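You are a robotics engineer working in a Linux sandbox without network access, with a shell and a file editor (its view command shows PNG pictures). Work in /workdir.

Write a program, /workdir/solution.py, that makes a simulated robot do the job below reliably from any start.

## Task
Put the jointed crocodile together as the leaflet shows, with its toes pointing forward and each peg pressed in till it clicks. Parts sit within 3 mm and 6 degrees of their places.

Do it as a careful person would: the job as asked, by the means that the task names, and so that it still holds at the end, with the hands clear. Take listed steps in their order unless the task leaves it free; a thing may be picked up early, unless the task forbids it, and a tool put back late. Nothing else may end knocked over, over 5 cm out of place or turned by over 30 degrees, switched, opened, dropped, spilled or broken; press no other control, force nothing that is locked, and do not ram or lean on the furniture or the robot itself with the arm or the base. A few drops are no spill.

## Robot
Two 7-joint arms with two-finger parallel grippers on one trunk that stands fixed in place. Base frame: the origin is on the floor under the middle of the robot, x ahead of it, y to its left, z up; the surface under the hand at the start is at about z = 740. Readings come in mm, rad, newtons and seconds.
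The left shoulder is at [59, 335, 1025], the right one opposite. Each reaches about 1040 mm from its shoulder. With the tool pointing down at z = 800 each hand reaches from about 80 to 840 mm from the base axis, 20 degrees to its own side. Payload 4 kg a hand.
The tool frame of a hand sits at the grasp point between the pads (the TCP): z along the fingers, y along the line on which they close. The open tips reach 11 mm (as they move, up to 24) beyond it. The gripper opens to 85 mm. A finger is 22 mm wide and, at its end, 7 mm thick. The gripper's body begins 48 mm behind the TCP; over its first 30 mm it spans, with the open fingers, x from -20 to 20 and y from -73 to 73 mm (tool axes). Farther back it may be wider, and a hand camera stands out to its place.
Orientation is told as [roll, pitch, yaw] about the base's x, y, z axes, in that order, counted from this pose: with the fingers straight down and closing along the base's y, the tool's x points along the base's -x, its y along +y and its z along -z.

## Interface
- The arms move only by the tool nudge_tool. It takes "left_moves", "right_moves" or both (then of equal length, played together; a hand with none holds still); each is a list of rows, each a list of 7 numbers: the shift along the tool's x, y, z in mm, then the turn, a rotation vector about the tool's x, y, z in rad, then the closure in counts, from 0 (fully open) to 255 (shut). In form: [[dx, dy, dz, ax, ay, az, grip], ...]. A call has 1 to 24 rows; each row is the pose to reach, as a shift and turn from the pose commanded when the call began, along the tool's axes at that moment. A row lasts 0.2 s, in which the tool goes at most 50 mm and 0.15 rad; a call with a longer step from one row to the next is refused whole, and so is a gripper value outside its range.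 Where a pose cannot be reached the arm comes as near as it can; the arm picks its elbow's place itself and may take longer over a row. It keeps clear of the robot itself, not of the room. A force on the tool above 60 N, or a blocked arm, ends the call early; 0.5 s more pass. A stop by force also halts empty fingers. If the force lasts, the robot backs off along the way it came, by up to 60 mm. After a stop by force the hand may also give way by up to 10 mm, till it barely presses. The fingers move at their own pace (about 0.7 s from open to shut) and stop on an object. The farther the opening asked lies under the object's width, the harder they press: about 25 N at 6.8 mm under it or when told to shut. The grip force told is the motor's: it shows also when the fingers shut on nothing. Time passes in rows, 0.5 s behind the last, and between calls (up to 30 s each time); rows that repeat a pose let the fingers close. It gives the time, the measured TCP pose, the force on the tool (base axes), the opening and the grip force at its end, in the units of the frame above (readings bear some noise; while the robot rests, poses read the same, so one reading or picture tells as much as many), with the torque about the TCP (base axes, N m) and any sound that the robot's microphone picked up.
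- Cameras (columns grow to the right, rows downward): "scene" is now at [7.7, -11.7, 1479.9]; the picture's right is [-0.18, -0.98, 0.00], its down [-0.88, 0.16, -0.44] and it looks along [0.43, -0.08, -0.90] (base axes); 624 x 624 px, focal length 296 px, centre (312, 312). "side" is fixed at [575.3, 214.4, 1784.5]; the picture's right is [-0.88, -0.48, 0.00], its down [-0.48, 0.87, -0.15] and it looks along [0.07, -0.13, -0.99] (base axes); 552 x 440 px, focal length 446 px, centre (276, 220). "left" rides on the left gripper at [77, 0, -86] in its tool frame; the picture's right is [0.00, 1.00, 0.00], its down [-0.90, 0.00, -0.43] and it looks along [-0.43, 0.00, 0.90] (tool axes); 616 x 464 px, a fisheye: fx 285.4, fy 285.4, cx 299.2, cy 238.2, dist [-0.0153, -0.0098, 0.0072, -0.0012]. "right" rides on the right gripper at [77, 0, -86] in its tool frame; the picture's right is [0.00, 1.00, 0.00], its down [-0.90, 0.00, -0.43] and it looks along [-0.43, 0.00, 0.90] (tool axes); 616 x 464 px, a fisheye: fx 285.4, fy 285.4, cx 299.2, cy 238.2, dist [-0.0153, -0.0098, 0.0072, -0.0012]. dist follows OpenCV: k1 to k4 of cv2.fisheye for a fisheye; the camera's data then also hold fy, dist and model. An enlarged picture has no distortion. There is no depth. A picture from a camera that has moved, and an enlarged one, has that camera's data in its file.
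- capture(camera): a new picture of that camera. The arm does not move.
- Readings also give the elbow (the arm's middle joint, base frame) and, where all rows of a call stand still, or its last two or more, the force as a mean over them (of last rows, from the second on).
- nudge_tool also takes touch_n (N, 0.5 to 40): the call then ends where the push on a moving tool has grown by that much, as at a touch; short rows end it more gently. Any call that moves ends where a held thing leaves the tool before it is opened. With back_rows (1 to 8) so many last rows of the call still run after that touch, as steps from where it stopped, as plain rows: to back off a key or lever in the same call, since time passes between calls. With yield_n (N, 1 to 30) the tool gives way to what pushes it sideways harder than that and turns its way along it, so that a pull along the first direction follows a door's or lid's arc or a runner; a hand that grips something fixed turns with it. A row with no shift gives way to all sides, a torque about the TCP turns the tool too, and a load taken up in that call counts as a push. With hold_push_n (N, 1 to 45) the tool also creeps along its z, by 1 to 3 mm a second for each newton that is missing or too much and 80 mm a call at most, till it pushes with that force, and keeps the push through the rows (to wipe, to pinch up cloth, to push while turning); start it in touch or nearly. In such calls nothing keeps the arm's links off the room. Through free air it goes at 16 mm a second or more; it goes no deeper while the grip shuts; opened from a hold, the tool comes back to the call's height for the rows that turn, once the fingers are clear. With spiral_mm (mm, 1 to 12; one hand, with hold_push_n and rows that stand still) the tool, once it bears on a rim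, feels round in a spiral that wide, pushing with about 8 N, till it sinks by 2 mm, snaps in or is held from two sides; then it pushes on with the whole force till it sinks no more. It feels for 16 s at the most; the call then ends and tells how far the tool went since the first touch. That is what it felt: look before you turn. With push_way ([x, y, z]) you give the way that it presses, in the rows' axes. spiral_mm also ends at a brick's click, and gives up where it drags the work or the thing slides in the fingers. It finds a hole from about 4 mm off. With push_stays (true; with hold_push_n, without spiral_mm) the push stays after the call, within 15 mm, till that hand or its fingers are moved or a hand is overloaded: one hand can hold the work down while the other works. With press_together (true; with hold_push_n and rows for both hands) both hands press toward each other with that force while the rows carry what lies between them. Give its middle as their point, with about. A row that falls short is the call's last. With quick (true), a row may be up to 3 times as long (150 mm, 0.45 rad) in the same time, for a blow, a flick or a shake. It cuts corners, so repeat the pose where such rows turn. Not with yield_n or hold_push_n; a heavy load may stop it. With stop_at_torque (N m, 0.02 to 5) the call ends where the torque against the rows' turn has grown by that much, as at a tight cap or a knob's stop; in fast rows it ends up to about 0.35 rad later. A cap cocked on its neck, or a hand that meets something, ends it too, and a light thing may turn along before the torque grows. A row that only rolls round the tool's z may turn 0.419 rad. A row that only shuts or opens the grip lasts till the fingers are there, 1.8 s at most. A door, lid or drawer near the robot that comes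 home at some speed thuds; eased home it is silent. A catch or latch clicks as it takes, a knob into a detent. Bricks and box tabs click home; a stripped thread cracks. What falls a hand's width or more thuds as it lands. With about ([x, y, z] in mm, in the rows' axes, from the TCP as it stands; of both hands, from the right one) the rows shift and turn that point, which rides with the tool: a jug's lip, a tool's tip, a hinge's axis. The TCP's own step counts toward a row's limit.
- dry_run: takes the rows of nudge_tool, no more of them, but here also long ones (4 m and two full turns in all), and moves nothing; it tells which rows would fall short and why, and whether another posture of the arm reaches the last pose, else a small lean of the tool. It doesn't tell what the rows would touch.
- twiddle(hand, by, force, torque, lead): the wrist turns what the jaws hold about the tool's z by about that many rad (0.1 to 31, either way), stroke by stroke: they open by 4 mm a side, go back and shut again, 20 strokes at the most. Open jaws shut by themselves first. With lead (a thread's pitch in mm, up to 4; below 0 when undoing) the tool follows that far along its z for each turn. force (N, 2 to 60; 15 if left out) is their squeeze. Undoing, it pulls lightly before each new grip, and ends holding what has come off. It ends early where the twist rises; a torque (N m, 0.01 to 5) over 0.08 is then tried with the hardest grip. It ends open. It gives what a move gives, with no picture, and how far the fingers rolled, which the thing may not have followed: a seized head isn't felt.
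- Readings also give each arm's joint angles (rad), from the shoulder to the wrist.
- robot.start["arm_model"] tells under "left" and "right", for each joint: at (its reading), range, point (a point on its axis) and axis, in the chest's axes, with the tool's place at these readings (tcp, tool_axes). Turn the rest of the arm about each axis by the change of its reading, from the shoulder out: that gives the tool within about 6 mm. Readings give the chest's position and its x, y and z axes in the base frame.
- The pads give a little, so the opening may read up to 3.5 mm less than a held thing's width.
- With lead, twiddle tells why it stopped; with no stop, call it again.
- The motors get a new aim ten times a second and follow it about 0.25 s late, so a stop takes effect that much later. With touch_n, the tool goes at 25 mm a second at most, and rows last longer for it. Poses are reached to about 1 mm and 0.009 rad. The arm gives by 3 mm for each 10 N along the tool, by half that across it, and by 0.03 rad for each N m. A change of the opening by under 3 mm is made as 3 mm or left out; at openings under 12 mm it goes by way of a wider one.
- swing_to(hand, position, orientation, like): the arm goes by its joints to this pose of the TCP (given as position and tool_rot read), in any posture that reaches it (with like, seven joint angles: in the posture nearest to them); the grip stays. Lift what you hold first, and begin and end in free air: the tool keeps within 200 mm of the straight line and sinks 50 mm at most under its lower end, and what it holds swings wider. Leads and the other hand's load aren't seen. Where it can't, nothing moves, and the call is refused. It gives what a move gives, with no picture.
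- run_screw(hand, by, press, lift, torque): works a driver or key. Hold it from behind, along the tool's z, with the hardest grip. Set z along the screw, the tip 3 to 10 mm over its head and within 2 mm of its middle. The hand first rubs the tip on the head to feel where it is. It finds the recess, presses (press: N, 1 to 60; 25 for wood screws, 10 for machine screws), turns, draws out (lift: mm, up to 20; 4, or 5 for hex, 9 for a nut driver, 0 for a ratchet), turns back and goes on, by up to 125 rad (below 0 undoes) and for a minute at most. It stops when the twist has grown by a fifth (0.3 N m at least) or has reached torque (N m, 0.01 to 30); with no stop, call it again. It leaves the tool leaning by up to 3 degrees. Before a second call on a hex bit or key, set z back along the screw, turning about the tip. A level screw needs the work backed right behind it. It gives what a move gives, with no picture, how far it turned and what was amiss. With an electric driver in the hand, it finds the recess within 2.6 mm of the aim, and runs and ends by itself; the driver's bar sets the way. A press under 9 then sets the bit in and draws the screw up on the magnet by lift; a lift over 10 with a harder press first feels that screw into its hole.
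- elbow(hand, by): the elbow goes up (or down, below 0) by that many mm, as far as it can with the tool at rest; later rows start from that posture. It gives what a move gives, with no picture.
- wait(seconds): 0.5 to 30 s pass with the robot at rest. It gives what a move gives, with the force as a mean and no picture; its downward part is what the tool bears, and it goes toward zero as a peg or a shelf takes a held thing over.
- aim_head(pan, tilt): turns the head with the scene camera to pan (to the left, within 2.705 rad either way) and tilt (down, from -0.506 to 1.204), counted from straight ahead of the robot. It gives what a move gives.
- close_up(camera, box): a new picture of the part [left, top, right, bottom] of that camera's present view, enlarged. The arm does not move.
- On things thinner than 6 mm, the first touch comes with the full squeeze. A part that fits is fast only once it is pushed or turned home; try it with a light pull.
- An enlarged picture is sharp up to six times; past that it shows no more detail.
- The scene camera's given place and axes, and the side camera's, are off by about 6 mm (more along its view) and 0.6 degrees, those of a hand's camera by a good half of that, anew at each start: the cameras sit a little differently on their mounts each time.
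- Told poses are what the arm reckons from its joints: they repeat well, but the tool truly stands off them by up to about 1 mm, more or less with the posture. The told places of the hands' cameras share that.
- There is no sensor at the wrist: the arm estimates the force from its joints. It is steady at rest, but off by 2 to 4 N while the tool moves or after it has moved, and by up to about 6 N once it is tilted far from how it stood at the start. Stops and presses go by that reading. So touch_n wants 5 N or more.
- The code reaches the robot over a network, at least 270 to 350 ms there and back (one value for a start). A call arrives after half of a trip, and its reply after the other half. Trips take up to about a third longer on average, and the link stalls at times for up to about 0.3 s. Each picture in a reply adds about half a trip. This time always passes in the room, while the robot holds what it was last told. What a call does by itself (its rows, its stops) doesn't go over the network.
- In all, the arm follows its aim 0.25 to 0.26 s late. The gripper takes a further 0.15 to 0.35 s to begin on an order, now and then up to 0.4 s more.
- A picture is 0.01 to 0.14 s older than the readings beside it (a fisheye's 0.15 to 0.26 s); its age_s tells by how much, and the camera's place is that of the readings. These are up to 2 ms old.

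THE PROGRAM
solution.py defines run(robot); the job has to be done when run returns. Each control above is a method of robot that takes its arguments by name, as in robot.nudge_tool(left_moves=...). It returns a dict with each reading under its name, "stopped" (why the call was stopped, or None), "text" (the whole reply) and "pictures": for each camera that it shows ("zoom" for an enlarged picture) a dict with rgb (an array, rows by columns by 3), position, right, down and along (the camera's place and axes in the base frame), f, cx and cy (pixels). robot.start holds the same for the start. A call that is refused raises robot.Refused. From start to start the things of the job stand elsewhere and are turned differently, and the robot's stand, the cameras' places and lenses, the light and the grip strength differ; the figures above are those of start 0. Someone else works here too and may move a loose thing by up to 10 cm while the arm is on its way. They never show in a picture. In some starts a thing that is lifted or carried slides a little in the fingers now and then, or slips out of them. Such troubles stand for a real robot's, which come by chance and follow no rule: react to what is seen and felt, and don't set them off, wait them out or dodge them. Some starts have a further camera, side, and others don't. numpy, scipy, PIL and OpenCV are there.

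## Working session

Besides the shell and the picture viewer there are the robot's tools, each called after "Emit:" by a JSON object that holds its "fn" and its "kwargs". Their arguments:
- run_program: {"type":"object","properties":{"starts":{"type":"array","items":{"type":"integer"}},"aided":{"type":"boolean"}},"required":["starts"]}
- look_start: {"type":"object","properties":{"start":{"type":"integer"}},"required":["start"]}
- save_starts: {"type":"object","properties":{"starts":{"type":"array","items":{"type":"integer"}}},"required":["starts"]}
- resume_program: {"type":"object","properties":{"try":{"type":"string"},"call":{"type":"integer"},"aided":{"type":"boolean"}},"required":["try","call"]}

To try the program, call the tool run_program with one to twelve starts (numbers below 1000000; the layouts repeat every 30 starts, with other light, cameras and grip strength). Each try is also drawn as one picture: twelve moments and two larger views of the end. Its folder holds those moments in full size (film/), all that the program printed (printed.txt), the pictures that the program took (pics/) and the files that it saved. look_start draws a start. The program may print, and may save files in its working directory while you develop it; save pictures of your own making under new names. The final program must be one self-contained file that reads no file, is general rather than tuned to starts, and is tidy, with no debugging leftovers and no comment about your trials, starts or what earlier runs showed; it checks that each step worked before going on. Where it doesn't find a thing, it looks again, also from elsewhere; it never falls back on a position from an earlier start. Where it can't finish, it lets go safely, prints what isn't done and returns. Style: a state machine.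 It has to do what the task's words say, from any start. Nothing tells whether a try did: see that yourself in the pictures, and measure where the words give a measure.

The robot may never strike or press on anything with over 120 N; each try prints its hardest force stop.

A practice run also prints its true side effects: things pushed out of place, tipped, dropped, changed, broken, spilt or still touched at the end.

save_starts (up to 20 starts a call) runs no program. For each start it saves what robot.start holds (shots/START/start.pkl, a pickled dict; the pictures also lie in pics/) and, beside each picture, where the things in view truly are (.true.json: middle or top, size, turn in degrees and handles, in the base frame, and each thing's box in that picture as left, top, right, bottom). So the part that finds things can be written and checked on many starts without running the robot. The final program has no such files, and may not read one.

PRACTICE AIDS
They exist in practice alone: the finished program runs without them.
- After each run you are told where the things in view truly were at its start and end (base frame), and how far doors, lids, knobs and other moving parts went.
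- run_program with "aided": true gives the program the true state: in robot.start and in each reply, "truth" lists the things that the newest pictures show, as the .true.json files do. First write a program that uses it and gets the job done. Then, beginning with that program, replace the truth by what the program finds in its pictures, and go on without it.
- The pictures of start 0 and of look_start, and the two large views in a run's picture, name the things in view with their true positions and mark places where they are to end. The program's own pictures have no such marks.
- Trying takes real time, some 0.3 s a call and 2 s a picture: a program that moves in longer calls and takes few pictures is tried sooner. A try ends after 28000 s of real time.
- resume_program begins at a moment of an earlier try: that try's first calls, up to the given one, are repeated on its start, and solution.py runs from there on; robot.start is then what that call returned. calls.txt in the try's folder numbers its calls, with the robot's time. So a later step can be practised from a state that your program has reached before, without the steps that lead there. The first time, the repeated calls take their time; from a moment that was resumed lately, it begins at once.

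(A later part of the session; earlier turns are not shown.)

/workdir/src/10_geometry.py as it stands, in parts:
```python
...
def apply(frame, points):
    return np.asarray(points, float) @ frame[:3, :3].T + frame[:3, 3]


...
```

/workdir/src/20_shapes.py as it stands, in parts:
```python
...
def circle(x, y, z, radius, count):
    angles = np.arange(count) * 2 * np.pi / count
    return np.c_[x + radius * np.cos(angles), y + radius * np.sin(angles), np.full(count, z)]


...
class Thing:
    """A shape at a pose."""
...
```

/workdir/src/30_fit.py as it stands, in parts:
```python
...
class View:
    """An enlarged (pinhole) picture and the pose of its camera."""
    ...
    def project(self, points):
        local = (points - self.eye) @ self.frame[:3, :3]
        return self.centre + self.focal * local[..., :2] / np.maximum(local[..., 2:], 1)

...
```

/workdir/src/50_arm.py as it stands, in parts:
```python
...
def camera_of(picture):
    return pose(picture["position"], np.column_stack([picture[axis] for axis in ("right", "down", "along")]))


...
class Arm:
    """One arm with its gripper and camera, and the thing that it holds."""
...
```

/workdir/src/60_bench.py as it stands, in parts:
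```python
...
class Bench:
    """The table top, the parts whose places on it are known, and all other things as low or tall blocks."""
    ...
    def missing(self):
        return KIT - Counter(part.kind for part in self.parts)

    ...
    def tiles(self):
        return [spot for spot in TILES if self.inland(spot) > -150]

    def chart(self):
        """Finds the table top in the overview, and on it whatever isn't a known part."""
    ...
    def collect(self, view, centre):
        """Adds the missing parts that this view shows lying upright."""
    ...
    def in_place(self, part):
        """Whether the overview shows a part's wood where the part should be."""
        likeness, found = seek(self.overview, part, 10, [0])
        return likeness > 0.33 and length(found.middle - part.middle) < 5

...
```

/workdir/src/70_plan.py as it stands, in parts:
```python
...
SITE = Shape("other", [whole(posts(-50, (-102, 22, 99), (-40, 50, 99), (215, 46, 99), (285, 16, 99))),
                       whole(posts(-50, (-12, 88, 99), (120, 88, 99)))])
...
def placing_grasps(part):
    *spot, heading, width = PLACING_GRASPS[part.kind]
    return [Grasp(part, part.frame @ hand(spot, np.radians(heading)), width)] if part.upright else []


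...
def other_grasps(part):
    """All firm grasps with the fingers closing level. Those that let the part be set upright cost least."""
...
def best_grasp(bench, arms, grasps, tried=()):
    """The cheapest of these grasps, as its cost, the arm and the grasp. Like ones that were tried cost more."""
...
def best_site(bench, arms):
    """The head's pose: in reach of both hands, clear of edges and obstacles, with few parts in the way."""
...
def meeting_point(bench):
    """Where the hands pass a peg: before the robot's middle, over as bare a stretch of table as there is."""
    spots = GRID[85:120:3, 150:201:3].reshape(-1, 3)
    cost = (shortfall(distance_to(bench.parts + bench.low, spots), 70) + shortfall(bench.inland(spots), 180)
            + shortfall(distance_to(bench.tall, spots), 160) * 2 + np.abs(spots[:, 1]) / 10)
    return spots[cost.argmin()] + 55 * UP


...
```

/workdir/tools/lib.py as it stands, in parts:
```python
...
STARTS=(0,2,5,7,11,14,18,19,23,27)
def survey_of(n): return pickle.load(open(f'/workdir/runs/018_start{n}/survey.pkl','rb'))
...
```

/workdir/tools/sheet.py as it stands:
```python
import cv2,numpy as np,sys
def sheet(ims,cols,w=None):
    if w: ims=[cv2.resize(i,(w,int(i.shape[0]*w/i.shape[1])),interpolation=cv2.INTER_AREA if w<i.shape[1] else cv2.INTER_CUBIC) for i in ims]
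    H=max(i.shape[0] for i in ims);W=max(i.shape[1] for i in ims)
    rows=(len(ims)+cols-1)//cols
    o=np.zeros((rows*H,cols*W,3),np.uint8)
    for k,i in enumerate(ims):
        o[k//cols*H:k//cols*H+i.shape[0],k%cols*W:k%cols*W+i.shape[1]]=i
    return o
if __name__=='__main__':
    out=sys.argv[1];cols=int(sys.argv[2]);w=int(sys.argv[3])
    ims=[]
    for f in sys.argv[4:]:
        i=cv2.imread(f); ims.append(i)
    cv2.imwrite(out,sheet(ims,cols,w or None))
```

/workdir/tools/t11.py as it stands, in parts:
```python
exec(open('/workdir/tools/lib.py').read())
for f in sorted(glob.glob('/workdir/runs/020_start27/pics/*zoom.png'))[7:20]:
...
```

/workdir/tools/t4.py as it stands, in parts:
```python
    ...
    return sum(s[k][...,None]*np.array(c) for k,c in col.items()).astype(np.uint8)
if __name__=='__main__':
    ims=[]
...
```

```bash
cd /workdir; cat src/90*; cat tools/build.sh tools/lib.py tools/dev.py tools/log.py tools/t10.py
```

```text
# ---------------------------------------------------------------------------
# The job as a state machine
# ---------------------------------------------------------------------------

State = Enum("State", "SURVEY CALIBRATE PLAN EXAMINE MOVE_ASIDE PICK PLACE_HEAD JOIN PIN PRESS ADD_LEG INSPECT "
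                      "STRAIGHTEN RECOVER FINISH GIVE_UP END")
MOST_HITCHES = 10
MOST_STEPS = 150


class Job:
    """Each state is a method of its name that gives the next state. A Hitch leads to RECOVER,
    and too many hitches or steps without progress lead to GIVE_UP."""

    def __init__(self, robot):
        self.rig = Rig(robot)
        self.bench = Bench()
        self.crocodile = self.bench.crocodile
        self.crew = Crew(self.rig, self.bench)
        self.camera = self.site = self.arm = None
        self.calibrated = self.inspected = False
        self.wanted, self.tried = [], []
        self.progress = self.hitches = self.steps = self.straightenings = 0

    def run(self):
        state = State.SURVEY
        while state is not State.END:
            if self.hitches >= MOST_HITCHES or self.steps >= MOST_STEPS:
                state = State.GIVE_UP
            self.steps += 1
            try:
                state = getattr(self, state.name.lower())()
            except Hitch as hitch:
                print(f"{state.name}: {hitch}")
                if isinstance(hitch, Slip):
                    self.bench.last_lost = hitch.part.middle
                self.hitches += 1
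                state = State.RECOVER

    def survey(self):
        """Checks in an overview that the parts are still in their places, and charts what else is there."""
        bench, crocodile = self.bench, self.crocodile
        self.crew.park(*self.crew.arms)
        self.camera = self.camera or SceneCamera(self.rig)
        bench.overview = self.camera.look((600, 0, TABLE_TOP), 560)
        for part in crocodile.pieces[:1] + bench.loose():
            if not bench.in_place(part):
                bench.forget(part)
                if part in crocodile.pieces:
                    before = part.frame
                    bench.measure(self.camera.look(part.middle, 185), part, reach=120)
                    for piece in crocodile.pieces[1:]:
                        piece.frame = part.frame @ inverse(before) @ piece.frame
        crocodile.update()
        bench.chart()
        return State.PLAN if self.calibrated else State.CALIBRATE

    def calibrate(self):
        """Finds the parts, sets the hands' cameras right on them, and then the scene camera by the hands'."""
        bench = self.bench
        for spot in bench.tiles():
            if bench.missing():
                bench.collect(self.camera.look(spot, 185), spot)
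        bench.chart()
        if len(bench.parts) < 4:
            raise Hitch("too few parts are seen")
        for arm in self.crew.arms:
            if not arm.calibrated:
                self.crew.touch_table(arm)
                self.crew.calibrate(arm)
        believed, measured = [], []
        for part in sorted(bench.parts, key=lambda part: part.middle[1]):
            before = part.middle
            if part.kind != "peg" and (arm := self.crew.hover(before, 110)) and self.crew.sees(arm, part, 0.6):
                believed.append(before)
                measured.append(part)
        if len(measured) < 3:
            raise Hitch("the hands' cameras saw too few parts")
        old, self.camera.frame = self.camera.frame, true_camera(self.camera.frame, believed, [part.middle for part in measured])
        for part in bench.parts:
            if part not in measured:
                eye, point = self.camera.frame[:3, 3], apply(self.camera.frame @ inverse(old), part.middle)
                spot = eye + (point - eye) * (part.middle[2] - eye[2]) / (point[2] - eye[2])
                part.frame = pose(spot - part.middle) @ part.frame
        self.calibrated = True
        return State.SURVEY

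    def plan(self):
        """Chooses the next step, in the leaflet's order."""
        bench, crocodile = self.bench, self.crocodile
        if len(crocodile.parts) + crocodile.pegs_home > self.progress:
            self.progress = len(crocodile.parts) + crocodile.pegs_home
            self.hitches, self.steps, self.tried = 0, 0, []
        if bench.missing():
            return State.EXAMINE
        if crocodile.pegs:
            self.site = crocodile.axis()
        elif self.site is None:
            self.site = best_site(bench, self.crew.arms)
        if len(crocodile.pegs) > crocodile.pegs_home:
            return State.PRESS
        site = Thing("site", self.site, SITE)
        self.wanted = [part for part in bench.loose() if part.kind in crocodile.next_kinds()]
        in_the_way = [part for part in bench.loose() if site.distance(part.skin).min() < 0]
        if len(in_the_way) == 1 and in_the_way[0] in self.wanted:
            self.wanted = in_the_way
        elif in_the_way:
            self.wanted = in_the_way
            return State.MOVE_ASIDE
        elif crocodile.pegs_home == KIT["peg"] and len(crocodile.legs) in (0, 4) and not self.inspected:
            return State.INSPECT
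        return State.PICK if self.wanted else State.FINISH

    def examine(self):
        """Looks for the missing parts with the head and with the hands: where the last one was lost, then all over."""
        bench, crew, examined = self.bench, self.crew, []
        if "peg" in bench.missing() and self.crocodile.awaits_peg and self.peg_in_hole():
            return State.PLAN
        for spots, from_hand in product(([bench.last_lost * LEVEL + TABLE_TOP * UP], bench.tiles()), (False, True)):
            for centre in spots:
                if not from_hand:
                    crew.park(*crew.arms)
                    view = self.camera.look(centre, 185)
                elif arm := crew.hover(centre, 170):
                    view = arm.look(centre, 170)
                else:
                    continue
                for spot, kinds in bench.suspects(view, centre):
                    kinds = [kind for kind in kinds if kind in bench.missing()]
                    if kinds and distance_to(bench.tall, spot) > 0 and all(length(spot - old) > 20 for old in examined):
                        examined.append(spot)
                        crew.identify(spot, kinds)
                    if not bench.missing():
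                        bench.chart()
                        return State.PLAN
        raise Hitch(f"the {' and the '.join(bench.missing())} can't be found")

    def peg_in_hole(self):
        """Looks whether a lost peg stands in the hole that awaits one, and counts it in if so."""
        piece = self.crocodile.pieces[-1]
        peg = Thing("peg", raised(pinned(piece), 8))
        arm = length(self.bench.last_lost - peg.middle) < 60 and self.crew.hover(peg.middle, 90)
        if not arm or not self.crew.sees(arm, piece):
            return False
        peg.frame = raised(pinned(piece), 8)
        if refine([arm.look(peg.middle, 35)], peg, self.bench.beside(peg), LOOSE_FIT)[0] < 0.6:
            return False
        self.bench.parts.append(peg)
        self.crocodile.pegs.append(peg)
        return True

    def take(self, grasps_of, most):
        """Picks up the wanted part that is easiest to take, unless that costs more than this."""
        grasps = [grasp for part in self.wanted for grasp in grasps_of(part)]
        cost, arm, grasp = best_grasp(self.bench, self.crew.arms, grasps, self.tried)
        if cost > most:
            return None
        self.tried.append(grasp.tool)
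        self.arm = arm
        self.crew.pick(arm, grasp)
        return arm.load

    def move_aside(self):
        """Brings a part that is in the way, far off, hemmed in or not upright to a free spot."""
        upright = [part for part in self.wanted if part.upright]
        part = self.take(other_grasps, 70)
        if not part:
            self.bench.forget(self.wanted[0])
            raise Hitch(f"the {self.wanted[0].kind} can't be reached")
        if self.crew.set_down(self.arm, free_spot(self.bench, self.site, self.arm)) and part not in upright:
            self.bench.forget(part)
        return State.SURVEY

    def pick(self):
        part = self.take(placing_grasps, 7)
        if not part:
            return State.MOVE_ASIDE
        if part.kind in LEGS:
            return State.ADD_LEG
        return {"head": State.PLACE_HEAD, "peg": State.PIN}.get(part.kind, State.JOIN)

    def place_head(self):
        head = self.arm.load
        if not (self.crew.set_down(self.arm, self.arm.placing(self.site)) and near(head.frame, self.site, 8, 3)):
            raise Hitch("the head isn't at its place")
        self.crocodile.pieces.append(head)
        return State.SURVEY

    def join(self):
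        piece = self.arm.load
        self.crew.join(self.arm, self.crocodile.pieces[-1], yaw_of(self.site))
        self.crocodile.pieces.append(piece)
        return State.SURVEY

    def pin(self):
        peg = self.arm.load
        self.arm = self.crew.hand_over(self.arm)
        self.crew.insert(self.arm, *self.crocodile.pieces[-2:])
        self.crocodile.pegs.append(peg)
        return State.PLAN

    def press(self):
        peg, piece = self.crocodile.pegs[-1], self.crocodile.pieces[-1]
        arm = self.crew.hover(piece.frame[:3, 3], 95)
        if not arm:
            raise Hitch(f"the peg in the {piece.kind} can't be reached")
        self.crew.locate(arm, piece)
        if not self.crew.press(arm, peg, piece):
            raise Hitch(f"the peg in the {piece.kind} didn't click")
        self.crocodile.pegs_home += 1
        self.rig.clicked = False
        return State.SURVEY

    def add_leg(self):
        leg = self.arm.load
        piece = next(piece for piece, kind in self.crocodile.empty_sockets() if kind == leg.kind)
        self.inspected = False
        self.crew.add_leg(self.arm, piece)
        if not seated(leg, piece):
            raise Hitch(f"the {leg.kind} doesn't sit right in its socket")
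        self.crocodile.legs[piece, leg.kind] = leg
        return State.SURVEY

    def inspect(self):
        """Measures the whole crocodile from one place."""
        crocodile, handles = self.crocodile, np.array([handle for handle, _ in self.crocodile.handles()])
        arms = sorted(self.crew.arms, key=lambda arm: arm.span(handles).max())
        self.arm = self.crew.hover(handles.mean(0), 130, arms[:1], [yaw_of(self.site) + turn for turn in (1.57, -1.57)])
        if not self.arm:
            raise Hitch("the crocodile can't be reached")
        self.crew.locate(self.arm, *crocodile.pieces)
        crocodile.update()
        for (piece, _), leg in crocodile.legs.items():
            if self.crew.sees(self.arm, leg) and not seated(leg, piece):
                crocodile.detach(leg)
        if crocodile.bend() > 3 or crocodile.sway() > 1.5 and self.straightenings < 4:
            return State.STRAIGHTEN
        self.inspected, self.straightenings = True, 0
        return State.SURVEY

    def straighten(self):
        self.straightenings += 1
        line = self.crocodile.axis()
        for handle, width in self.crocodile.handles():
            self.crew.centre(self.arm, line, handle, width)
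        return State.INSPECT

    def recover(self):
        """Frees the hands, and starts afresh from a survey."""
        self.crew.clear(self.site)
        return State.SURVEY

    def finish(self):
        print("The crocodile is put together.")
        return State.END

    def give_up(self):
        for _ in range(3):
            with suppress(Hitch):
                self.crew.clear(self.site)
        left = KIT - Counter(part.kind for part in self.crocodile.parts)
        undone = [f"{count} x {kind} to fit" for kind, count in left.items()]
        undone += ["a peg to press home"] * (len(self.crocodile.pegs) > self.crocodile.pegs_home)
        print("Not done:", ", ".join(undone + ["the crocodile to straighten and check"]))
        return State.END


def run(robot):
    Job(robot).run()
#!/bin/bash
# build.sh [tail.py ...]: sources (+ dev tails) -> solution.py
cd /workdir
cat src/*.py "$@" > solution.py
python3 -m py_compile solution.py && wc -l solution.py
import sys,glob,json,pickle,time,os
sys.path.insert(0,'/workdir/tools')
from sheet import sheet
for f in sorted(glob.glob('/workdir/src/*.py'))+['/workdir/tools/dev.py']: exec(compile(open(f).read(),f,'exec'))
STARTS=(0,2,5,7,11,14,18,19,23,27)
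def survey_of(n): return pickle.load(open(f'/workdir/runs/018_start{n}/survey.pkl','rb'))
def truth_of(n):
    seen=[]
    for f in sorted(glob.glob(f'/workdir/shots/{n%30}/pics/*.true.json')):
        for t in json.load(open(f))['things']:
            if not any(t['name']==s['name'] and t['centre']==s['centre'] for s in seen): seen.append(t)
    return true_things(seen)
def draw(view,things,name='',gamma=1):
    im=(255*(view.image/255)**gamma).astype(np.uint8)[...,::-1].copy()
    for t in things:
        pts,_,_=outline(view,t,[o for o in things if o is not t])
        for u in view.project(apply(t.frame,pts)): cv2.circle(im,tuple((u*16).round().astype(int)),12,(255,255,0),-1,cv2.LINE_AA,4)
    cv2.putText(im,name,(5,20),0,.6,(0,255,255),2); return im
from PIL import Image
def pic(path):
    d=json.load(open(path[:-4]+'.json')); d=d.get('camera',d) if isinstance(d.get('camera'),dict) else d
    d['rgb']=np.array(Image.open(path).convert('RGB')); return d
def view_of(path,fix=np.eye(4)):
    p=pic(path); return View(p,camera_of(p)@fix)
# ---- dev helpers
import pickle
np.set_printoptions(precision=2,suppress=True,linewidth=200)
KINDS={'crocodile head':'head','chest piece':'chest','hip piece':'hip','upper tail piece':'upper tail','tail tip':'tail tip','right leg':'right leg','left leg':'left leg','hinge peg':'peg'}
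def true_things(truth):
    out=[]
    for t in truth:
        k=KINDS.get(t['name'])
        if not k: continue
        if k=='peg': F=flat(*t['centre'][:2],740,np.radians(t['yaw']+180))@pose(-SHAPES[k].middle*[1,1,0])
        else:
            F=flat(*t['centre'][:2],740,np.radians(t['yaw']))@pose(-SHAPES[k].middle*[1,1,0])
        out.append(Thing(k,F))
    return out
_n=[0]
def overlay(view,things,name=''):
    im=view.image.astype(np.uint8)[...,::-1].copy()
    for t in things:
        pts,_,_=outline(view,t,[o for o in things if o is not t])
        for u in view.project(apply(t.frame,pts)): cv2.circle(im,tuple((u*16).round().astype(int)),14,(255,255,0),-1,cv2.LINE_AA,4)
    cv2.putText(im,name,(5,20),0,.6,(0,255,255),2)
    _n[0]+=1; cv2.imwrite(f'ov{_n[0]:03d}.jpg',im); return im
def show(F): return np.r_[F[:3,3],np.degrees(turn_of(F))].round(2)
# ---- dev logging (not part of the final program)
import time as _time, traceback as _tb
_L=open('log.txt','w',buffering=1); _S={'n':0,'t0':_time.time(),'view':None,'job':None,'truth':{}}
def log(*a): print(f"[{_S['n']:4d} {float(_S['job'].rig.readings['t']) if _S['job'] else 0:6.0f}]",*a,file=_L)
def _wrap(cls,name,after=None,before=None):
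    f=getattr(cls,name)
    def g(self,*a,**k):
        c=before(self,*a,**k) if before else None
        r=f(self,*a,**k)
        if after: after(self,r,c,*a,**k)
        return r
    setattr(cls,name,g)
def _do(self,r,c,control,**k):
    _S['n']+=1
    h=[l for l in r['text'].split('\n') if l.startswith('heard') or 'out of reach' in l]
    st=r.get('stopped')
    if h or (st and 'as much as was asked' not in st): log('   !',control,(st or '')[:90],[x[:120] for x in h])
    if control=='swing_to': log('   swing_to',k['hand'])
    if 'truth' in r: _S['truth']=r['truth']
_wrap(Rig,'do',_do)
def _look(self,r,c,*a): _S['view']=r
_wrap(Arm,'look',_look); _wrap(SceneCamera,'look',_look)
def snap(name,v=None,more=()):
    v=v or _S['view']; j=_S['job']
    if v is not None:
        overlay(v,[p for p in j.bench.parts+list(more) if v.holds(v.project(p.middle),-150)],f"{_S['n']} {name}"); log('   picture',_n[0])
_refine=refine
def refine(views,thing,others,slack,reaches=(4,2,.8)):
    s,f=_refine(views,thing,others,slack,reaches); _S['support']=s; _S.setdefault('all',[]).append((round(float(s),2),f)); return s,f
def _m0(self,v,p,**k): _S['all']=[]; return p.frame
def _meas(self,r,c,view,part,**k):
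    d=show(inverse(c)@part.frame); s=[x for x,_ in _S['all']]; log(f"   measure {part.kind} {r} s={s} d={d[[0,1,5]]}")
    if max(s)<.62: snap('measure '+part.kind,view)
_wrap(Bench,'measure',_meas,_m0)
_check_load=Crew.check_load
def _cl(self,arm,view):
    c=arm.load.frame
    try: _check_load(self,arm,view)
    finally:
        log(f"   load {arm.load.kind} s={_S['support']:.2f} d={show(inverse(c)@arm.load.frame)}")
        if _S['support']<.65: snap('load',view,[arm.load])
Crew.check_load=_cl
_wrap(Arm,'feel',lambda s,r,c,way,force=6: log(f"   feel {s.side} {np.round(way,1)} {force}N left {r:.1f}",*( ['load z',round(s.load.frame[2,3]-740,1)] if s.load else [])))
def _sh(s,r,c,step): _S.setdefault('push',[]).append((s.frame[:3,3].copy(),s.reading('contact_force')))
_wrap(Arm,'shift',_sh)
def _p0(s,most): _S['push']=[]; return s.frame[:3,3],s.reading('contact_force'),s.rig.clicked
def _p1(s,r,c,most):
    home=TABLE_TOP+LUG_TOP+PEG_HEAD+tip_reach(0); P=_S['push'][:-1]
    log(f"   push pre={c[2]} from {c[0][2]-home:.1f} to {r-home:.1f} F={[int((f-c[1])[2]) for _,f in P]} stray={max(length((p-c[0])[:2]) for p,_ in P):.1f} clicked={s.rig.clicked}")
_wrap(Arm,'push',_p1,_p0)
_wrap(Arm,'squeeze',lambda s,r,c,w: log(f"   squeeze {w:.0f} -> {s.gap}"))
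_wrap(Crew,'pick',None,lambda s,arm,g: log(f"  pick {arm.side} {g.part.kind} w {g.width:.0f} lean {np.degrees(np.arcsin(g.tool[2,0])):.0f} effort {g.effort:.1f} at {show(g.part.frame)} stretch {length(arm.stretch(g.tool)):.0f} crowd {crowding(s.bench,g.tool,g.opening):.1f}"))
_wrap(Crew,'set_down',None,lambda s,arm,tool: log(f"  set_down at {show(tool@arm.grip)} lean {np.degrees(np.arcsin(tool[2,0])):.0f}"))
_wrap(Crew,'centre',None,lambda s,arm,line,h,w: log(f"  centre off {apply(inverse(line),h)[1]:.1f}"))
_wrap(Crew,'touch_table',lambda s,r,c,arm: log('  table',arm.side,round(arm.height_error,2)))
_wrap(Bench,'forget',lambda s,r,c,p: _S.get('state') not in('pick',) and log('  forget',p.kind,p.middle.round(),p not in s.parts))
_study=study
def study(views,kinds,others,spot):
    _S['all']=[]; t=_time.time(); s,p=_study(views,kinds,others,spot)
    log(f"  study {kinds} at {spot.round()} views {len(views)} -> {s:.2f}",p and (p.kind,show(p.frame),'upright' if p.upright else 'ODD'),[(x,int(np.degrees(f.tilt))) for x,f in _S['all']],f"{_time.time()-t:.0f}s")
    pickle.dump(([(v.image.astype(np.uint8),v.frame,v.focal,v.centre,[(b.frame,) for b in v.blockers]) for v in views],kinds,[(o.kind,o.frame) for o in others],spot),open(f"study{_S['n']:04d}.pkl",'wb'))
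    if p is None or not p.upright or s<.7:
        for v in views[:2]: snap(f'study {s:.2f}',v,[p] if p else [])
    return s,p
_hand_eye=hand_eye
def hand_eye(s,t):
    f,d=_hand_eye(s,t); log('  hand_eye',t.kind,len(s),show(f),round(d,2)); return f,d
_true_camera=true_camera
def true_camera(c,b,t):
    f=_true_camera(c,b,t); r=length(np.cross(unit(apply(inverse(c),b)),apply(inverse(f),t))); log('  scene fix',show(inverse(c)@f),r.round(1)); return f
def report(job):
    c=job.crocodile; b=c.pieces; st=np.cumsum([0,0,56,56,50])
    if len(b)>1: log('  body',[show(inverse(b[0].frame@pose((x,0,0)))@p.frame)[[0,1,5]].round(1).tolist() for x,p in zip(st[1:],b[1:])],'legs',[show(inverse(socket(*k))@l.frame)[[0,1,5]].round(1).tolist() for k,l in c.legs.items()],f'bend {c.bend():.1f} sway {c.sway():.1f}')
def _state(name):
    f=getattr(Job,name)
    def g(self):
        _S['job']=self; _S['state']=name
        if name!='plan': log(name.upper(),f"(real {_time.time()-_S['t0']:.0f})")
        try: r=f(self)
        except Hitch as h: log('HITCH',h); snap('hitch'); raise
        except Exception: log(_tb.format_exc()); raise
        if name in('inspect',): report(self)
        if name=='calibrate': log('  missing',dict(self.bench.missing()))
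        if name=='survey':
            P=self.bench.parts; c=self.crocodile; ix=lambda l:[P.index(p) for p in l]
            pickle.dump(dict(parts=[(p.kind,p.frame) for p in P],site=self.site,pieces=ix(c.pieces),pegs=ix(c.pegs),legs=[(P.index(k[0]),P.index(l)) for k,l in c.legs.items()],home=c.pegs_home,cam=self.camera.frame,mounts=[a.mount for a in self.crew.arms],errors=[a.height_error for a in self.crew.arms],lost=self.bench.last_lost),open(f"state{_S['n']:04d}.pkl",'wb'))
        return r
    setattr(Job,name,g)
for _s in State:
    if _s is not State.END: _state(_s.name.lower())
exec(open('/workdir/tools/t4.py').read().split("if __name__")[0])
class FakeRig:
    def __init__(s,n): s.readings=pickle.load(open(f'shots/{n}/start.pkl','rb'))
def px(p): p=np.asarray(p); return np.stack([(650-p[...,1])/2.5,(1200-p[...,0])/2.5],-1)
def topdown(view,img,z=740,step=2.5):
    xs=np.arange(1200,100,-step); ys=np.arange(650,-650,-step)
    P=np.dstack([*np.meshgrid(xs,ys,indexing='ij'),np.full((len(xs),len(ys)),z)])
    return cv2.remap(img,view.project(P).astype(np.float32),None,cv2.INTER_LINEAR)
def poly(im,t,c):
    for s in t.shape.solids: cv2.polylines(im,[cv2.convexHull(px(apply(t.frame,s)).astype(np.int32))],True,c,1)
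ims=[]
for n in STARTS:
    S=survey_of(n); p=S[1]; v=View(p,camera_of(p)); im=topdown(v,(255*(p['rgb']/255)**.7).astype(np.uint8)[...,::-1].copy())
    t0=time.time(); B=Bench(); sh=surfaces(v); B.chart(v,sh)
    for q,c in zip(S[2:],[(x,y,740) for x in(370,620,870) for y in(-360,-120,120,360)]): B.collect(View(q,camera_of(q)),np.array(c),180)
    t1=time.time(); B.chart(v,sh); t2=time.time()
    rig=FakeRig(n); arms=[Arm(rig,s) for s in('left','right')]
    site=best_site(B,arms); t3=time.time()
    lk=[Patch(v,sh,t.shape.wood,v.project(t.middle),t.middle,1.2*t.shape.radius+5).likeness(t) for t in B.parts]
    print(n,dict(B.missing()),np.round([t1-t0,t2-t1,t3-t2],1),len(B.low),len(B.tall),'like',np.sort(lk)[:5].round(2))
    poly(im,B.top,(0,255,0)); poly(im,Thing('s',site,SITE),(255,255,0))
    for t in B.low: poly(im,t,(0,255,255))
    for t in B.tall: poly(im,t,(0,0,255))
    for t in B.parts:
        c=best_grasp(B,arms,t,[Grasp(t.kind)],Counter())[0]
        cv2.putText(im,f'{c:.0f}',tuple(px(t.middle).astype(int)+(8,0)),0,.4,(255,255,255),1)
    cv2.circle(im,tuple(px(meeting_point(B)).astype(int)),4,(255,0,255),2)
    cv2.putText(im,str(n),(5,20),0,.7,(0,255,255),2); ims.append(im)
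cv2.imwrite('view/a.png',sheet(ims,4,490))
```

```bash
cd /workdir; cat > tools/t10.py <<'EOF'
exec(open('/workdir/tools/lib.py').read())
class FakeRig:
    def __init__(s,n): s.readings=pickle.load(open(f'shots/{n}/start.pkl','rb'))
def px(p): p=np.asarray(p); return np.stack([(650-p[...,1])/2.5,(1200-p[...,0])/2.5],-1)
def topdown(view,img,z=740,step=2.5):
    xs=np.arange(1200,100,-step); ys=np.arange(650,-650,-step)
    P=np.dstack([*np.meshgrid(xs,ys,indexing='ij'),np.full((len(xs),len(ys)),z)])
    return cv2.remap(img,view.project(P).astype(np.float32),None,cv2.INTER_LINEAR)
def poly(im,t,c):
    for s in t.shape.solids: cv2.polylines(im,[cv2.convexHull(px(apply(t.frame,s)).astype(np.int32))],True,c,1)
if __name__=='__main__':
  ims=[]; keep={}
  for n in STARTS:
    S=survey_of(n); p=S[1]; v=View(p,camera_of(p)); im=topdown(v,(255*(p['rgb']/255)**.7).astype(np.uint8)[...,::-1].copy())
    t0=time.time(); B=Bench(); B.overview=v; B.chart()
    T={(x,y):q for q,(x,y) in zip(S[2:],[(x,y) for x in(370,620,870) for y in(-360,-120,120,360)])}
    for c in B.tiles():
        if B.missing(): q=T[int(c[0]),int(c[1])]; B.collect(View(q,camera_of(q)),c)
    t1=time.time(); B.chart(); t2=time.time()
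    rig=FakeRig(n); arms=[Arm(rig,s) for s in('left','right')]
    site=best_site(B,arms); t3=time.time()
    ip=[B.in_place(t) for t in B.parts]
    poly(im,B.top,(0,255,0)); poly(im,Thing('s',site,SITE),(255,255,0))
    for t in B.low: poly(im,t,(0,255,255))
    for t in B.tall: poly(im,t,(0,0,255))
    cs=[]
    for t in B.parts:
        c=best_grasp(B,arms,placing_grasps(t))[0]; t4=time.time(); o=best_grasp(B,arms,other_grasps(t)); cs.append(f'{t.kind[:2]}{c:.0f}/{o[0]:.0f}')
        cv2.putText(im,f'{c:.0f}',tuple(px(t.middle).astype(int)+(8,0)),0,.4,(255,255,255),1)
    print(n,dict(B.missing()),np.round([t1-t0,t2-t1,t3-t2,time.time()-t4],1),len(B.low),len(B.tall),sum(ip),*cs)
    cv2.circle(im,tuple(px(meeting_point(B)).astype(int)),4,(255,0,255),2)
    cv2.putText(im,str(n),(5,20),0,.7,(0,255,255),2); ims.append(im)
  cv2.imwrite('view/a.png',sheet(ims,4,490))
EOF
time python3 tools/t10.py
```

```text
0 {} [3.9 0.1 0.3 0.6] 2 2 13 le1/1 ri1/2 ri100/2 he1/2 pe1/1 pe1/1 pe2/1 hi0/2 le1/2 up1/2 ta0/2 ch0/1 pe27/3
2 {} [4.1 0.1 0.3 0.5] 6 1 13 he1/3 le1/1 hi1/2 pe100/2 pe1/1 le0/1 ri1/2 ta1/3 pe1/0 ch0/1 pe1/1 ri100/5 up100/4
5 {} [4.  0.1 0.4 0.5] 4 2 13 le0/1 he0/1 ta0/2 ri2/2 pe2/1 le1/2 hi1/2 ri100/3 pe100/2 pe1/0 pe1/1 ch0/1 up100/4
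7 {} [3.8 0.1 0.5 0.5] 1 2 13 pe1/1 ta1/3 ch0/1 he1/2 pe1/0 ri100/2 hi0/1 up0/1 le0/1 pe1/0 pe1/1 ri0/1 le100/3
11 {} [3.8 0.1 0.5 0.5] 1 2 13 le100/2 pe5/2 ch1/2 pe1/1 he1/2 hi0/2 up0/1 ri0/1 ta0/2 pe1/1 pe1/0 ri100/3 le100/4
14 {} [4.8 0.1 0.4 0.5] 2 1 13 ri1/1 ta1/3 ri30/1 he100/3 pe100/3 pe2/1 le1/1 hi0/1 le1/1 pe1/1 pe1/1 ch0/1 up100/4
18 {} [5.2 0.1 0.4 0.5] 4 2 13 le4/2 ri0/1 he1/3 pe1/1 le0/1 hi1/2 pe1/1 ch1/2 ta0/2 pe1/0 pe1/0 up100/4 ri100/3
19 {} [5.1 0.1 0.4 0.5] 2 1 13 le0/1 hi100/2 le0/1 pe100/2 he1/1 ta0/2 pe1/1 ch0/1 pe1/0 pe1/0 ri0/1 up0/1 ri0/1
23 {} [3.5 0.1 0.5 0.4] 1 2 13 le0/1 le1/2 ri1/1 pe1/1 pe100/2 he0/2 hi0/1 ch0/1 ri1/1 up1/2 ta0/2 pe1/0 pe1/0
27 {} [3.5 0.1 0.5 0.4] 1 2 13 le100/2 le100/2 ri5/2 pe1/1 pe2/1 pe2/1 up0/2 ch0/1 ri100/3 he1/2 hi0/1 ta0/2 pe1/1
real	1m45.732s
user	1m45.286s
sys	0m0.579s
```

View /workdir/view/a.png

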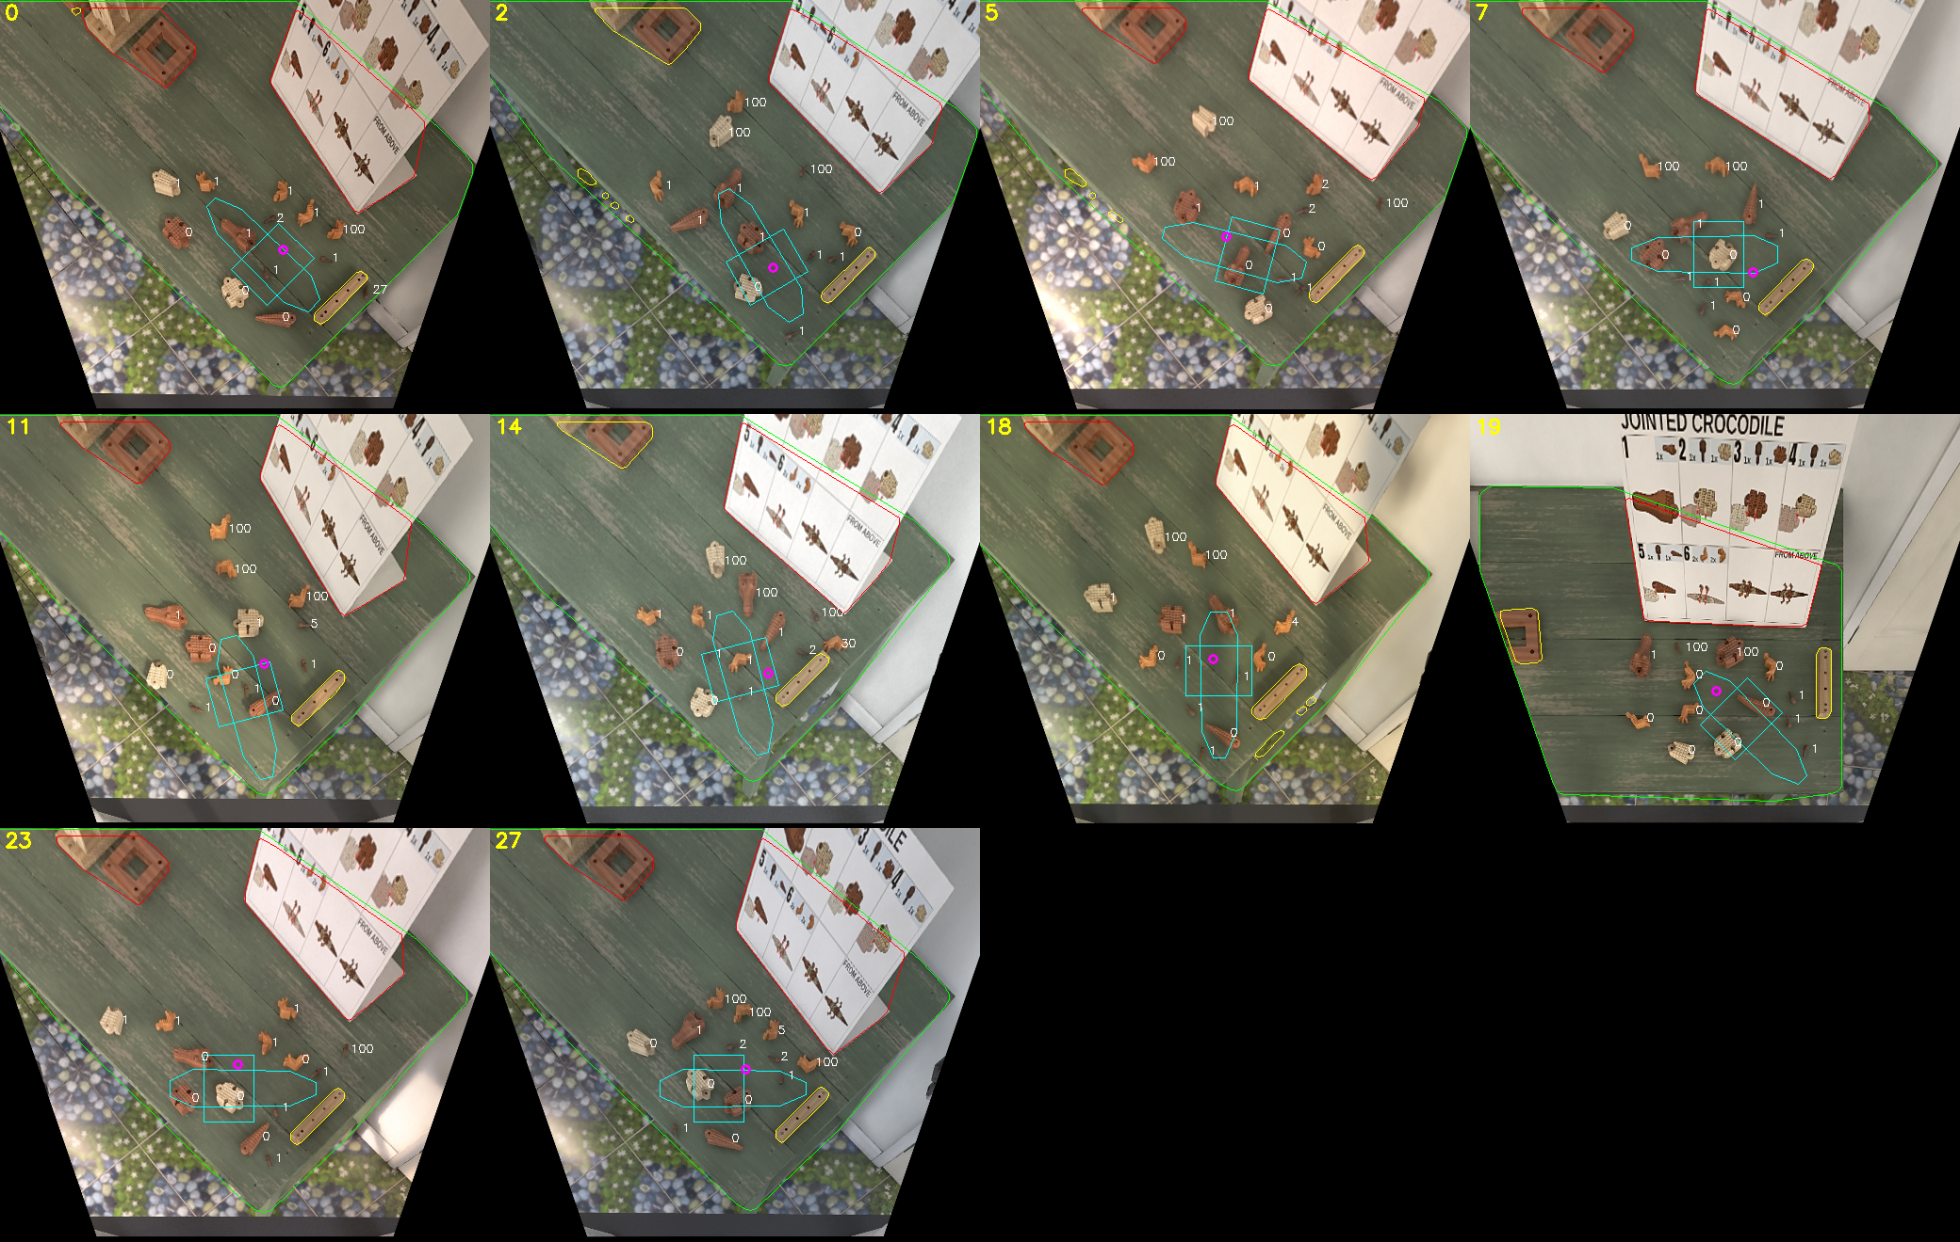

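```bash
cd /workdir; tools/build.sh tools/dev.py tools/log.py
```

```text
2096 solution.py
```

Emit:
{"fn": "run_program", "kwargs": {"starts": [11,14]}}

```text
start 11: the program ran to its end; ended at 1996 s after 1003 calls; force stops 0; side effects: none; picture: runs/024_start11/film.png
truly, at the start (base frame, mm): crocodile head middle [634.0, 215.0, 752.0], turned -100.0 degrees; chest piece middle [616.0, 2.0, 752.0], turned 92.0 degrees; hip piece middle [549.0, 123.0, 752.0], turned -92.0 degrees; upper tail piece middle [480.0, 236.0, 752.0], turned -9.0 degrees; tail tip middle [412.0, -44.0, 752.0], turned -50.0 degrees; right leg middle [755.0, 59.0, 750.0], turned -41.0 degrees; left leg middle [684.0, -130.0, 750.0], turned -135.0 degrees; right leg middle [479.0, 66.0, 750.0], turned -144.0 degrees; left leg middle [861.0, 75.0, 750.0], turned -135.0 degrees; hinge peg middle [614.0, -143.0, 746.0], turned -93.0 degrees; hinge peg middle [509.0, -145.0, 746.0], turned -160.0 degrees; hinge peg middle [444.0, 6.0, 746.0], turned -168.0 degrees; hinge peg middle [394.0, 134.0, 746.0], turned -112.0 degrees
truly, at the end (base frame, mm): crocodile head middle [548.0, 44.0, 752.0], turned -165.0 degrees; chest piece middle [596.0, 260.0, 752.0], turned -165.0 degrees; hip piece middle [547.0, 148.0, 752.0], turned -92.0 degrees; upper tail piece middle [480.0, 236.0, 752.0], turned -9.0 degrees; tail tip middle [707.0, 340.0, 752.0], turned -50.0 degrees; right leg middle [755.0, 59.0, 750.0], turned -41.0 degrees; left leg middle [684.0, -130.0, 750.0], turned -135.0 degrees; right leg middle [644.0, 101.0, 750.0], turned -144.0 degrees; left leg middle [861.0, 75.0, 750.0], turned -135.0 degrees; hinge peg middle [614.0, -143.0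, 746.0], turned -93.0 degrees; hinge peg middle [509.0, -145.0, 746.0], turned -160.0 degrees; hinge peg middle [453.0, 146.0, 747.0], turned -78.0 degrees; hinge peg middle [394.0, 134.0, 746.0], turned -112.0 degrees
MOVE_ASIDE: the left hand shut to 33 mm, not to 42
Not done: 1 x chest to fit, 1 x hip to fit, 1 x upper tail to fit, 1 x tail tip to fit, 2 x right leg to fit, 2 x left leg to fit, 4 x peg to fit, the crocodile to straighten and check

start 14: the program ran to its end; ended at 1183 s after 620 calls; force stops 0; side effects: none; picture: runs/024_start14/film.png
truly, at the start (base frame, mm): crocodile head middle [719.0, -40.0, 752.0], turned 1.0 degrees; chest piece middle [431.0, 79.0, 752.0], turned -27.0 degrees; hip piece middle [562.0, 170.0, 752.0], turned -173.0 degrees; upper tail piece middle [804.0, 42.0, 752.0], turned -173.0 degrees; tail tip middle [615.0, -101.0, 752.0], turned 148.0 degrees; right leg middle [539.0, -18.0, 750.0], turned 13.0 degrees; left leg middle [661.0, 220.0, 750.0], turned -176.0 degrees; right leg middle [583.0, -268.0, 750.0], turned -18.0 degrees; left leg middle [658.0, 89.0, 750.0], turned 119.0 degrees; hinge peg middle [456.0, -20.0, 746.0], turned -19.0 degrees; hinge peg middle [557.0, 65.0, 746.0], turned 154.0 degrees; hinge peg middle [566.0, -184.0, 746.0], turned -108.0 degrees; hinge peg middle [666.0, -215.0, 746.0], turned 29.0 degrees; jointed crocodile leaflet middle [880.0, -202.0, 873.0], turned -131.0 degrees
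truly, at the end (base frame, mm): crocodile head middle [645.0, -172.0, 752.0], turned 57.0 degrees; chest piece middle [431.0, 79.0, 752.0], turned -27.0 degrees; hip piece middle [562.0, 170.0, 752.0], turned -173.0 degrees; upper tail piece middle [804.0, 42.0, 752.0], turned -173.0 degrees; tail tip middle [755.0, -136.0, 752.0], turned -149.0 degrees; right leg middle [608.0, -146.0, 750.0], turned 7.0 degrees; left leg middle [661.0, 220.0, 750.0], turned -176.0 degrees; right leg middle [583.0, -268.0, 750.0], turned -18.0 degrees; left leg middle [658.0, 89.0, 750.0], turned 119.0 degrees; hinge peg middle [374.0, 6.0, 747.0], turned 71.0 degrees; hinge peg middle [517.0, 101.0, 747.0], turned 64.0 degrees; hinge peg middle [566.0, -184.0, 746.0], turned -108.0 degrees; hinge peg middle [666.0, -215.0, 746.0], turned 29.0 degrees
truly, parts that move: light switch rocker turns from -7 (shut) to 7 (open) degrees: 7 at the start, 7 to 7 on the way, 7 at the end
EXAMINE: the tail tip can't be found
EXAMINE: the tail tip can't be found
EXAMINE: the tail tip can't be found
EXAMINE: the tail tip can't be found
EXAMINE: the tail tip can't be found
EXAMINE: the tail tip can't be found
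EXAMINE: the tail tip can't be found
EXAMINE: the tail tip can't be found
EXAMINE: the tail tip can't be found
EXAMINE: the tail tip can't be found
Not done: 1 x head to fit, 1 x chest to fit, 1 x hip to fit, 1 x upper tail to fit, 1 x tail tip to fit, 2 x right leg to fit, 2 x left leg to fit, 4 x peg to fit, the crocodile to straighten and check
```

```bash
cd /workdir; grep -v "measure.*True" runs/024_start11/log.txt | cut -c1-190 | head -90
```

```text
[   0      0] SURVEY (real 0)
[   3     10]    swing_to left
[   8     19] CALIBRATE (real 10)
[  21     40]    feel left [ -0.   -0.  -63.6] 6N left 15.4
[  22     41]   table left 0.02
[  33     58]   hand_eye tail tip 5 [ 0.31  0.03  0.58 -0.13  0.18  0.3 ] 0.17
[  37     75]    feel right [ -0.   -0.  -60.6] 6N left 15.2
[  38     76]   table right -0.18
[  49     93]   hand_eye tail tip 5 [-0.65 -0.01  1.03  0.27  0.2  -0.31] 0.22
[  68    126]   scene fix [-3.46  4.96 -3.82 -0.67 -0.34 -0.1 ] [0.1 0.3 0.3 0.5 0.4 0.6 0.8 0.5 0.2]
[  68    126]   missing {}
[  68    126] SURVEY (real 81)
[  70    130] MOVE_ASIDE (real 84)
[  70    130]   pick left peg w 35 lean 0 effort 0.6 at [448.07   6.59 740.    -0.     0.    12.27] stretch 509 crowd 0.0
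[  75    145]    feel left [ -0.   -0.  -27.1] 6N left -0.2
[  76    147]    squeeze 35 -> 34.7
[  77    147]   forget peg [445.   5. 746.] True
[  78    149]   set_down at [455.94 148.83 740.03  -0.2    0.14  12.24] lean 0
[  81    158]    feel left [ -0.   -0.  -32.8] 6N left 6.0 load z -0.2
[  84    161] SURVEY (real 106)
[  86    165] MOVE_ASIDE (real 108)
[  86    165]   pick left right leg w 39 lean -0 effort 0.6 at [ 461.66   85.82  740.02   -0.      0.   -143.37] stretch 502 crowd 0.0
[  93    180]    feel left [ -0.   -0.  -27.8] 6N left -0.6
[  94    182]    squeeze 39 -> 38.6
[  95    182]   forget right leg [479.  65. 750.] True
[  96    184]   set_down at [ 626.93  120.    740.      0.39   -0.12 -143.79] lean 0
[ 101    195]    feel left [ -0.   -0.  -33.6] 6N left 6.5 load z 0.0
[ 104    198] SURVEY (real 133)
[ 106    202] MOVE_ASIDE (real 136)
[ 106    202]   pick left hip w 78 lean -0 effort 1.3 at [551.   150.79 740.05  -0.    -0.   -92.07] stretch 536 crowd 0.0
[ 112    218]    feel left [ -0.   -0.  -26.9] 6N left -0.3
[ 113    219]    squeeze 78 -> 77.2
[ 114    219]   forget hip [550. 124. 752.] True
[ 115    221]   set_down at [549.02 175.98 740.07  -0.09   0.11 -92.14] lean 0
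[ 118    229]    feel left [ -0.   -0.  -32.8] 6N left 6.2 load z 0.1
[ 121    232] SURVEY (real 157)
[ 123    236] MOVE_ASIDE (real 160)
[ 123    236]   pick left tail tip w 33 lean -0 effort 1.8 at [384.94 -12.52 740.03   0.01   0.   -50.24] stretch 488 crowd 0.0
[ 129    251]    feel left [ -0.   -0.  -27.2] 6N left -0.3
[ 130    252]    squeeze 33 -> 33.1
[ 131    252]   forget tail tip [412. -45. 752.] True
[ 132    254]   set_down at [681.66 371.45 740.19   0.04   0.12 -50.06] lean 0
[ 136    267]    feel left [ -0.   -0.  -32.6] 6N left 6.0 load z -0.2
[ 139    270] SURVEY (real 187)
[ 141    274] MOVE_ASIDE (real 189)
[ 141    274]   pick left chest w 57 lean -0 effort 1.2 at [617.31 -26.34 740.02   0.01  -0.    91.98] stretch 651 crowd 0.0
[ 148    291]    feel left [ -0.   -0.  -26.9] 6N left 0.0
[ 149    292]    squeeze 57 -> 56.6
[ 150    292]   forget chest [615.   1. 752.] True
[ 151    294]   set_down at [596.68 -71.94 740.01   0.15  -0.25  91.36] lean 0
[ 156    304]    feel left [ -0.   -0.  -31.9] 6N left 6.1 load z 0.2
[ 159    307] SURVEY (real 214)
[ 161    313] PICK (real 217)
[ 161    313]   pick left head w 46 lean 0 effort 0.0 at [627.55 173.44 740.04   0.     0.   -99.69] stretch 592 crowd 0.0
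[ 168    327]    feel left [ -0.   -0.  -27.1] 6N left -0.3
[ 169    328]    squeeze 46 -> 46.0
[ 171    330] PLACE_HEAD (real 228)
[ 171    330]   set_down at [ 508.   32.  740.   -0.    0. -165.] lean 0
[ 176    341]    feel left [ -0.   -0.  -31.7] 6N left 6.4 load z 0.0
[ 179    344] SURVEY (real 240)
[ 181    348] PICK (real 243)
[ 181    348]   pick right chest w 56 lean -0 effort 0.0 at [596.66 -71.36 740.     0.01  -0.01  91.2 ] stretch 613 crowd 0.0
[ 188    364]    feel right [ -0.   -0.  -27.5] 6N left -0.4
[ 189    365]    squeeze 56 -> 56.2
[ 191    367] JOIN (real 254)
[ 193    371]    load chest s=0.76 d=[ 0.02 -0.08  0.08 -0.01  0.12 -0.13]
[ 197    380]    feel right [ -0.   -0.  -33.8] 6N left 6.3 load z 0.2
[ 199    381]    load chest s=0.77 d=[-0.14  0.03  0.42  0.04  0.04  0.17]
[ 200    384]    feel right [14.3  4.1 -0. ] 6N left -0.4 load z 1.2
[ 201    384]    load chest s=0.52 d=[-0.32 -0.06 -0.01 -0.05  0.21 -0.37]
[ 201    384]    picture 1
[ 206    389] SURVEY (real 279)
[ 208    394]   forget head [547.  42. 753.] True
[ 208    394] EXAMINE (real 282)
[ 216    410]   study ['head'] at [553.  43. 750.] views 3 -> 0.83 ('head', array([ 507.85,   31.17,  740.  ,   -0.  ,   -0.  , -164.82]), 'upright') [(0.95, 0), (0.77, 174), (0.62, 144), (0
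[ 216    410] MOVE_ASIDE (real 299)
[ 216    410]   pick left chest w 56 lean 0 effort 1.0 at [ 506.21   31.21  739.98   -0.      0.   -164.89] stretch 525 crowd 0.0
[ 223    430]    feel left [ -0.   -0.  -27.1] 6N left -0.3
[ 224    432]    squeeze 56 -> 56.2
[ 225    432]   forget chest [480.  23. 752.] True
[ 226    434]   set_down at [ 623.13  267.17  740.36    0.46   -0.11 -165.16] lean 0
[ 231    446]    feel left [ -0.   -0.  -32.4] 6N left 5.4 load z 0.2
[ 234    449] SURVEY (real 325)
[ 237    457] PICK (real 329)
[ 237    457]   pick left head w 46 lean 0 effort 0.0 at [ 507.85   31.17  740.     -0.     -0.   -164.82] stretch 554 crowd 0.0
[ 244    471]    feel left [ -0.   -0.  -26.1] 6N left 0.7
[ 245    472]    squeeze 46 -> 46.0
[ 247    474] PLACE_HEAD (real 340)
[ 247    474]   set_down at [ 508.   32.  740.   -0.   -0. -165.] lean 1
[ 250    482]    feel left [ -0.   -0.  -32.8] 6N left 6.3 load z 0.1
```

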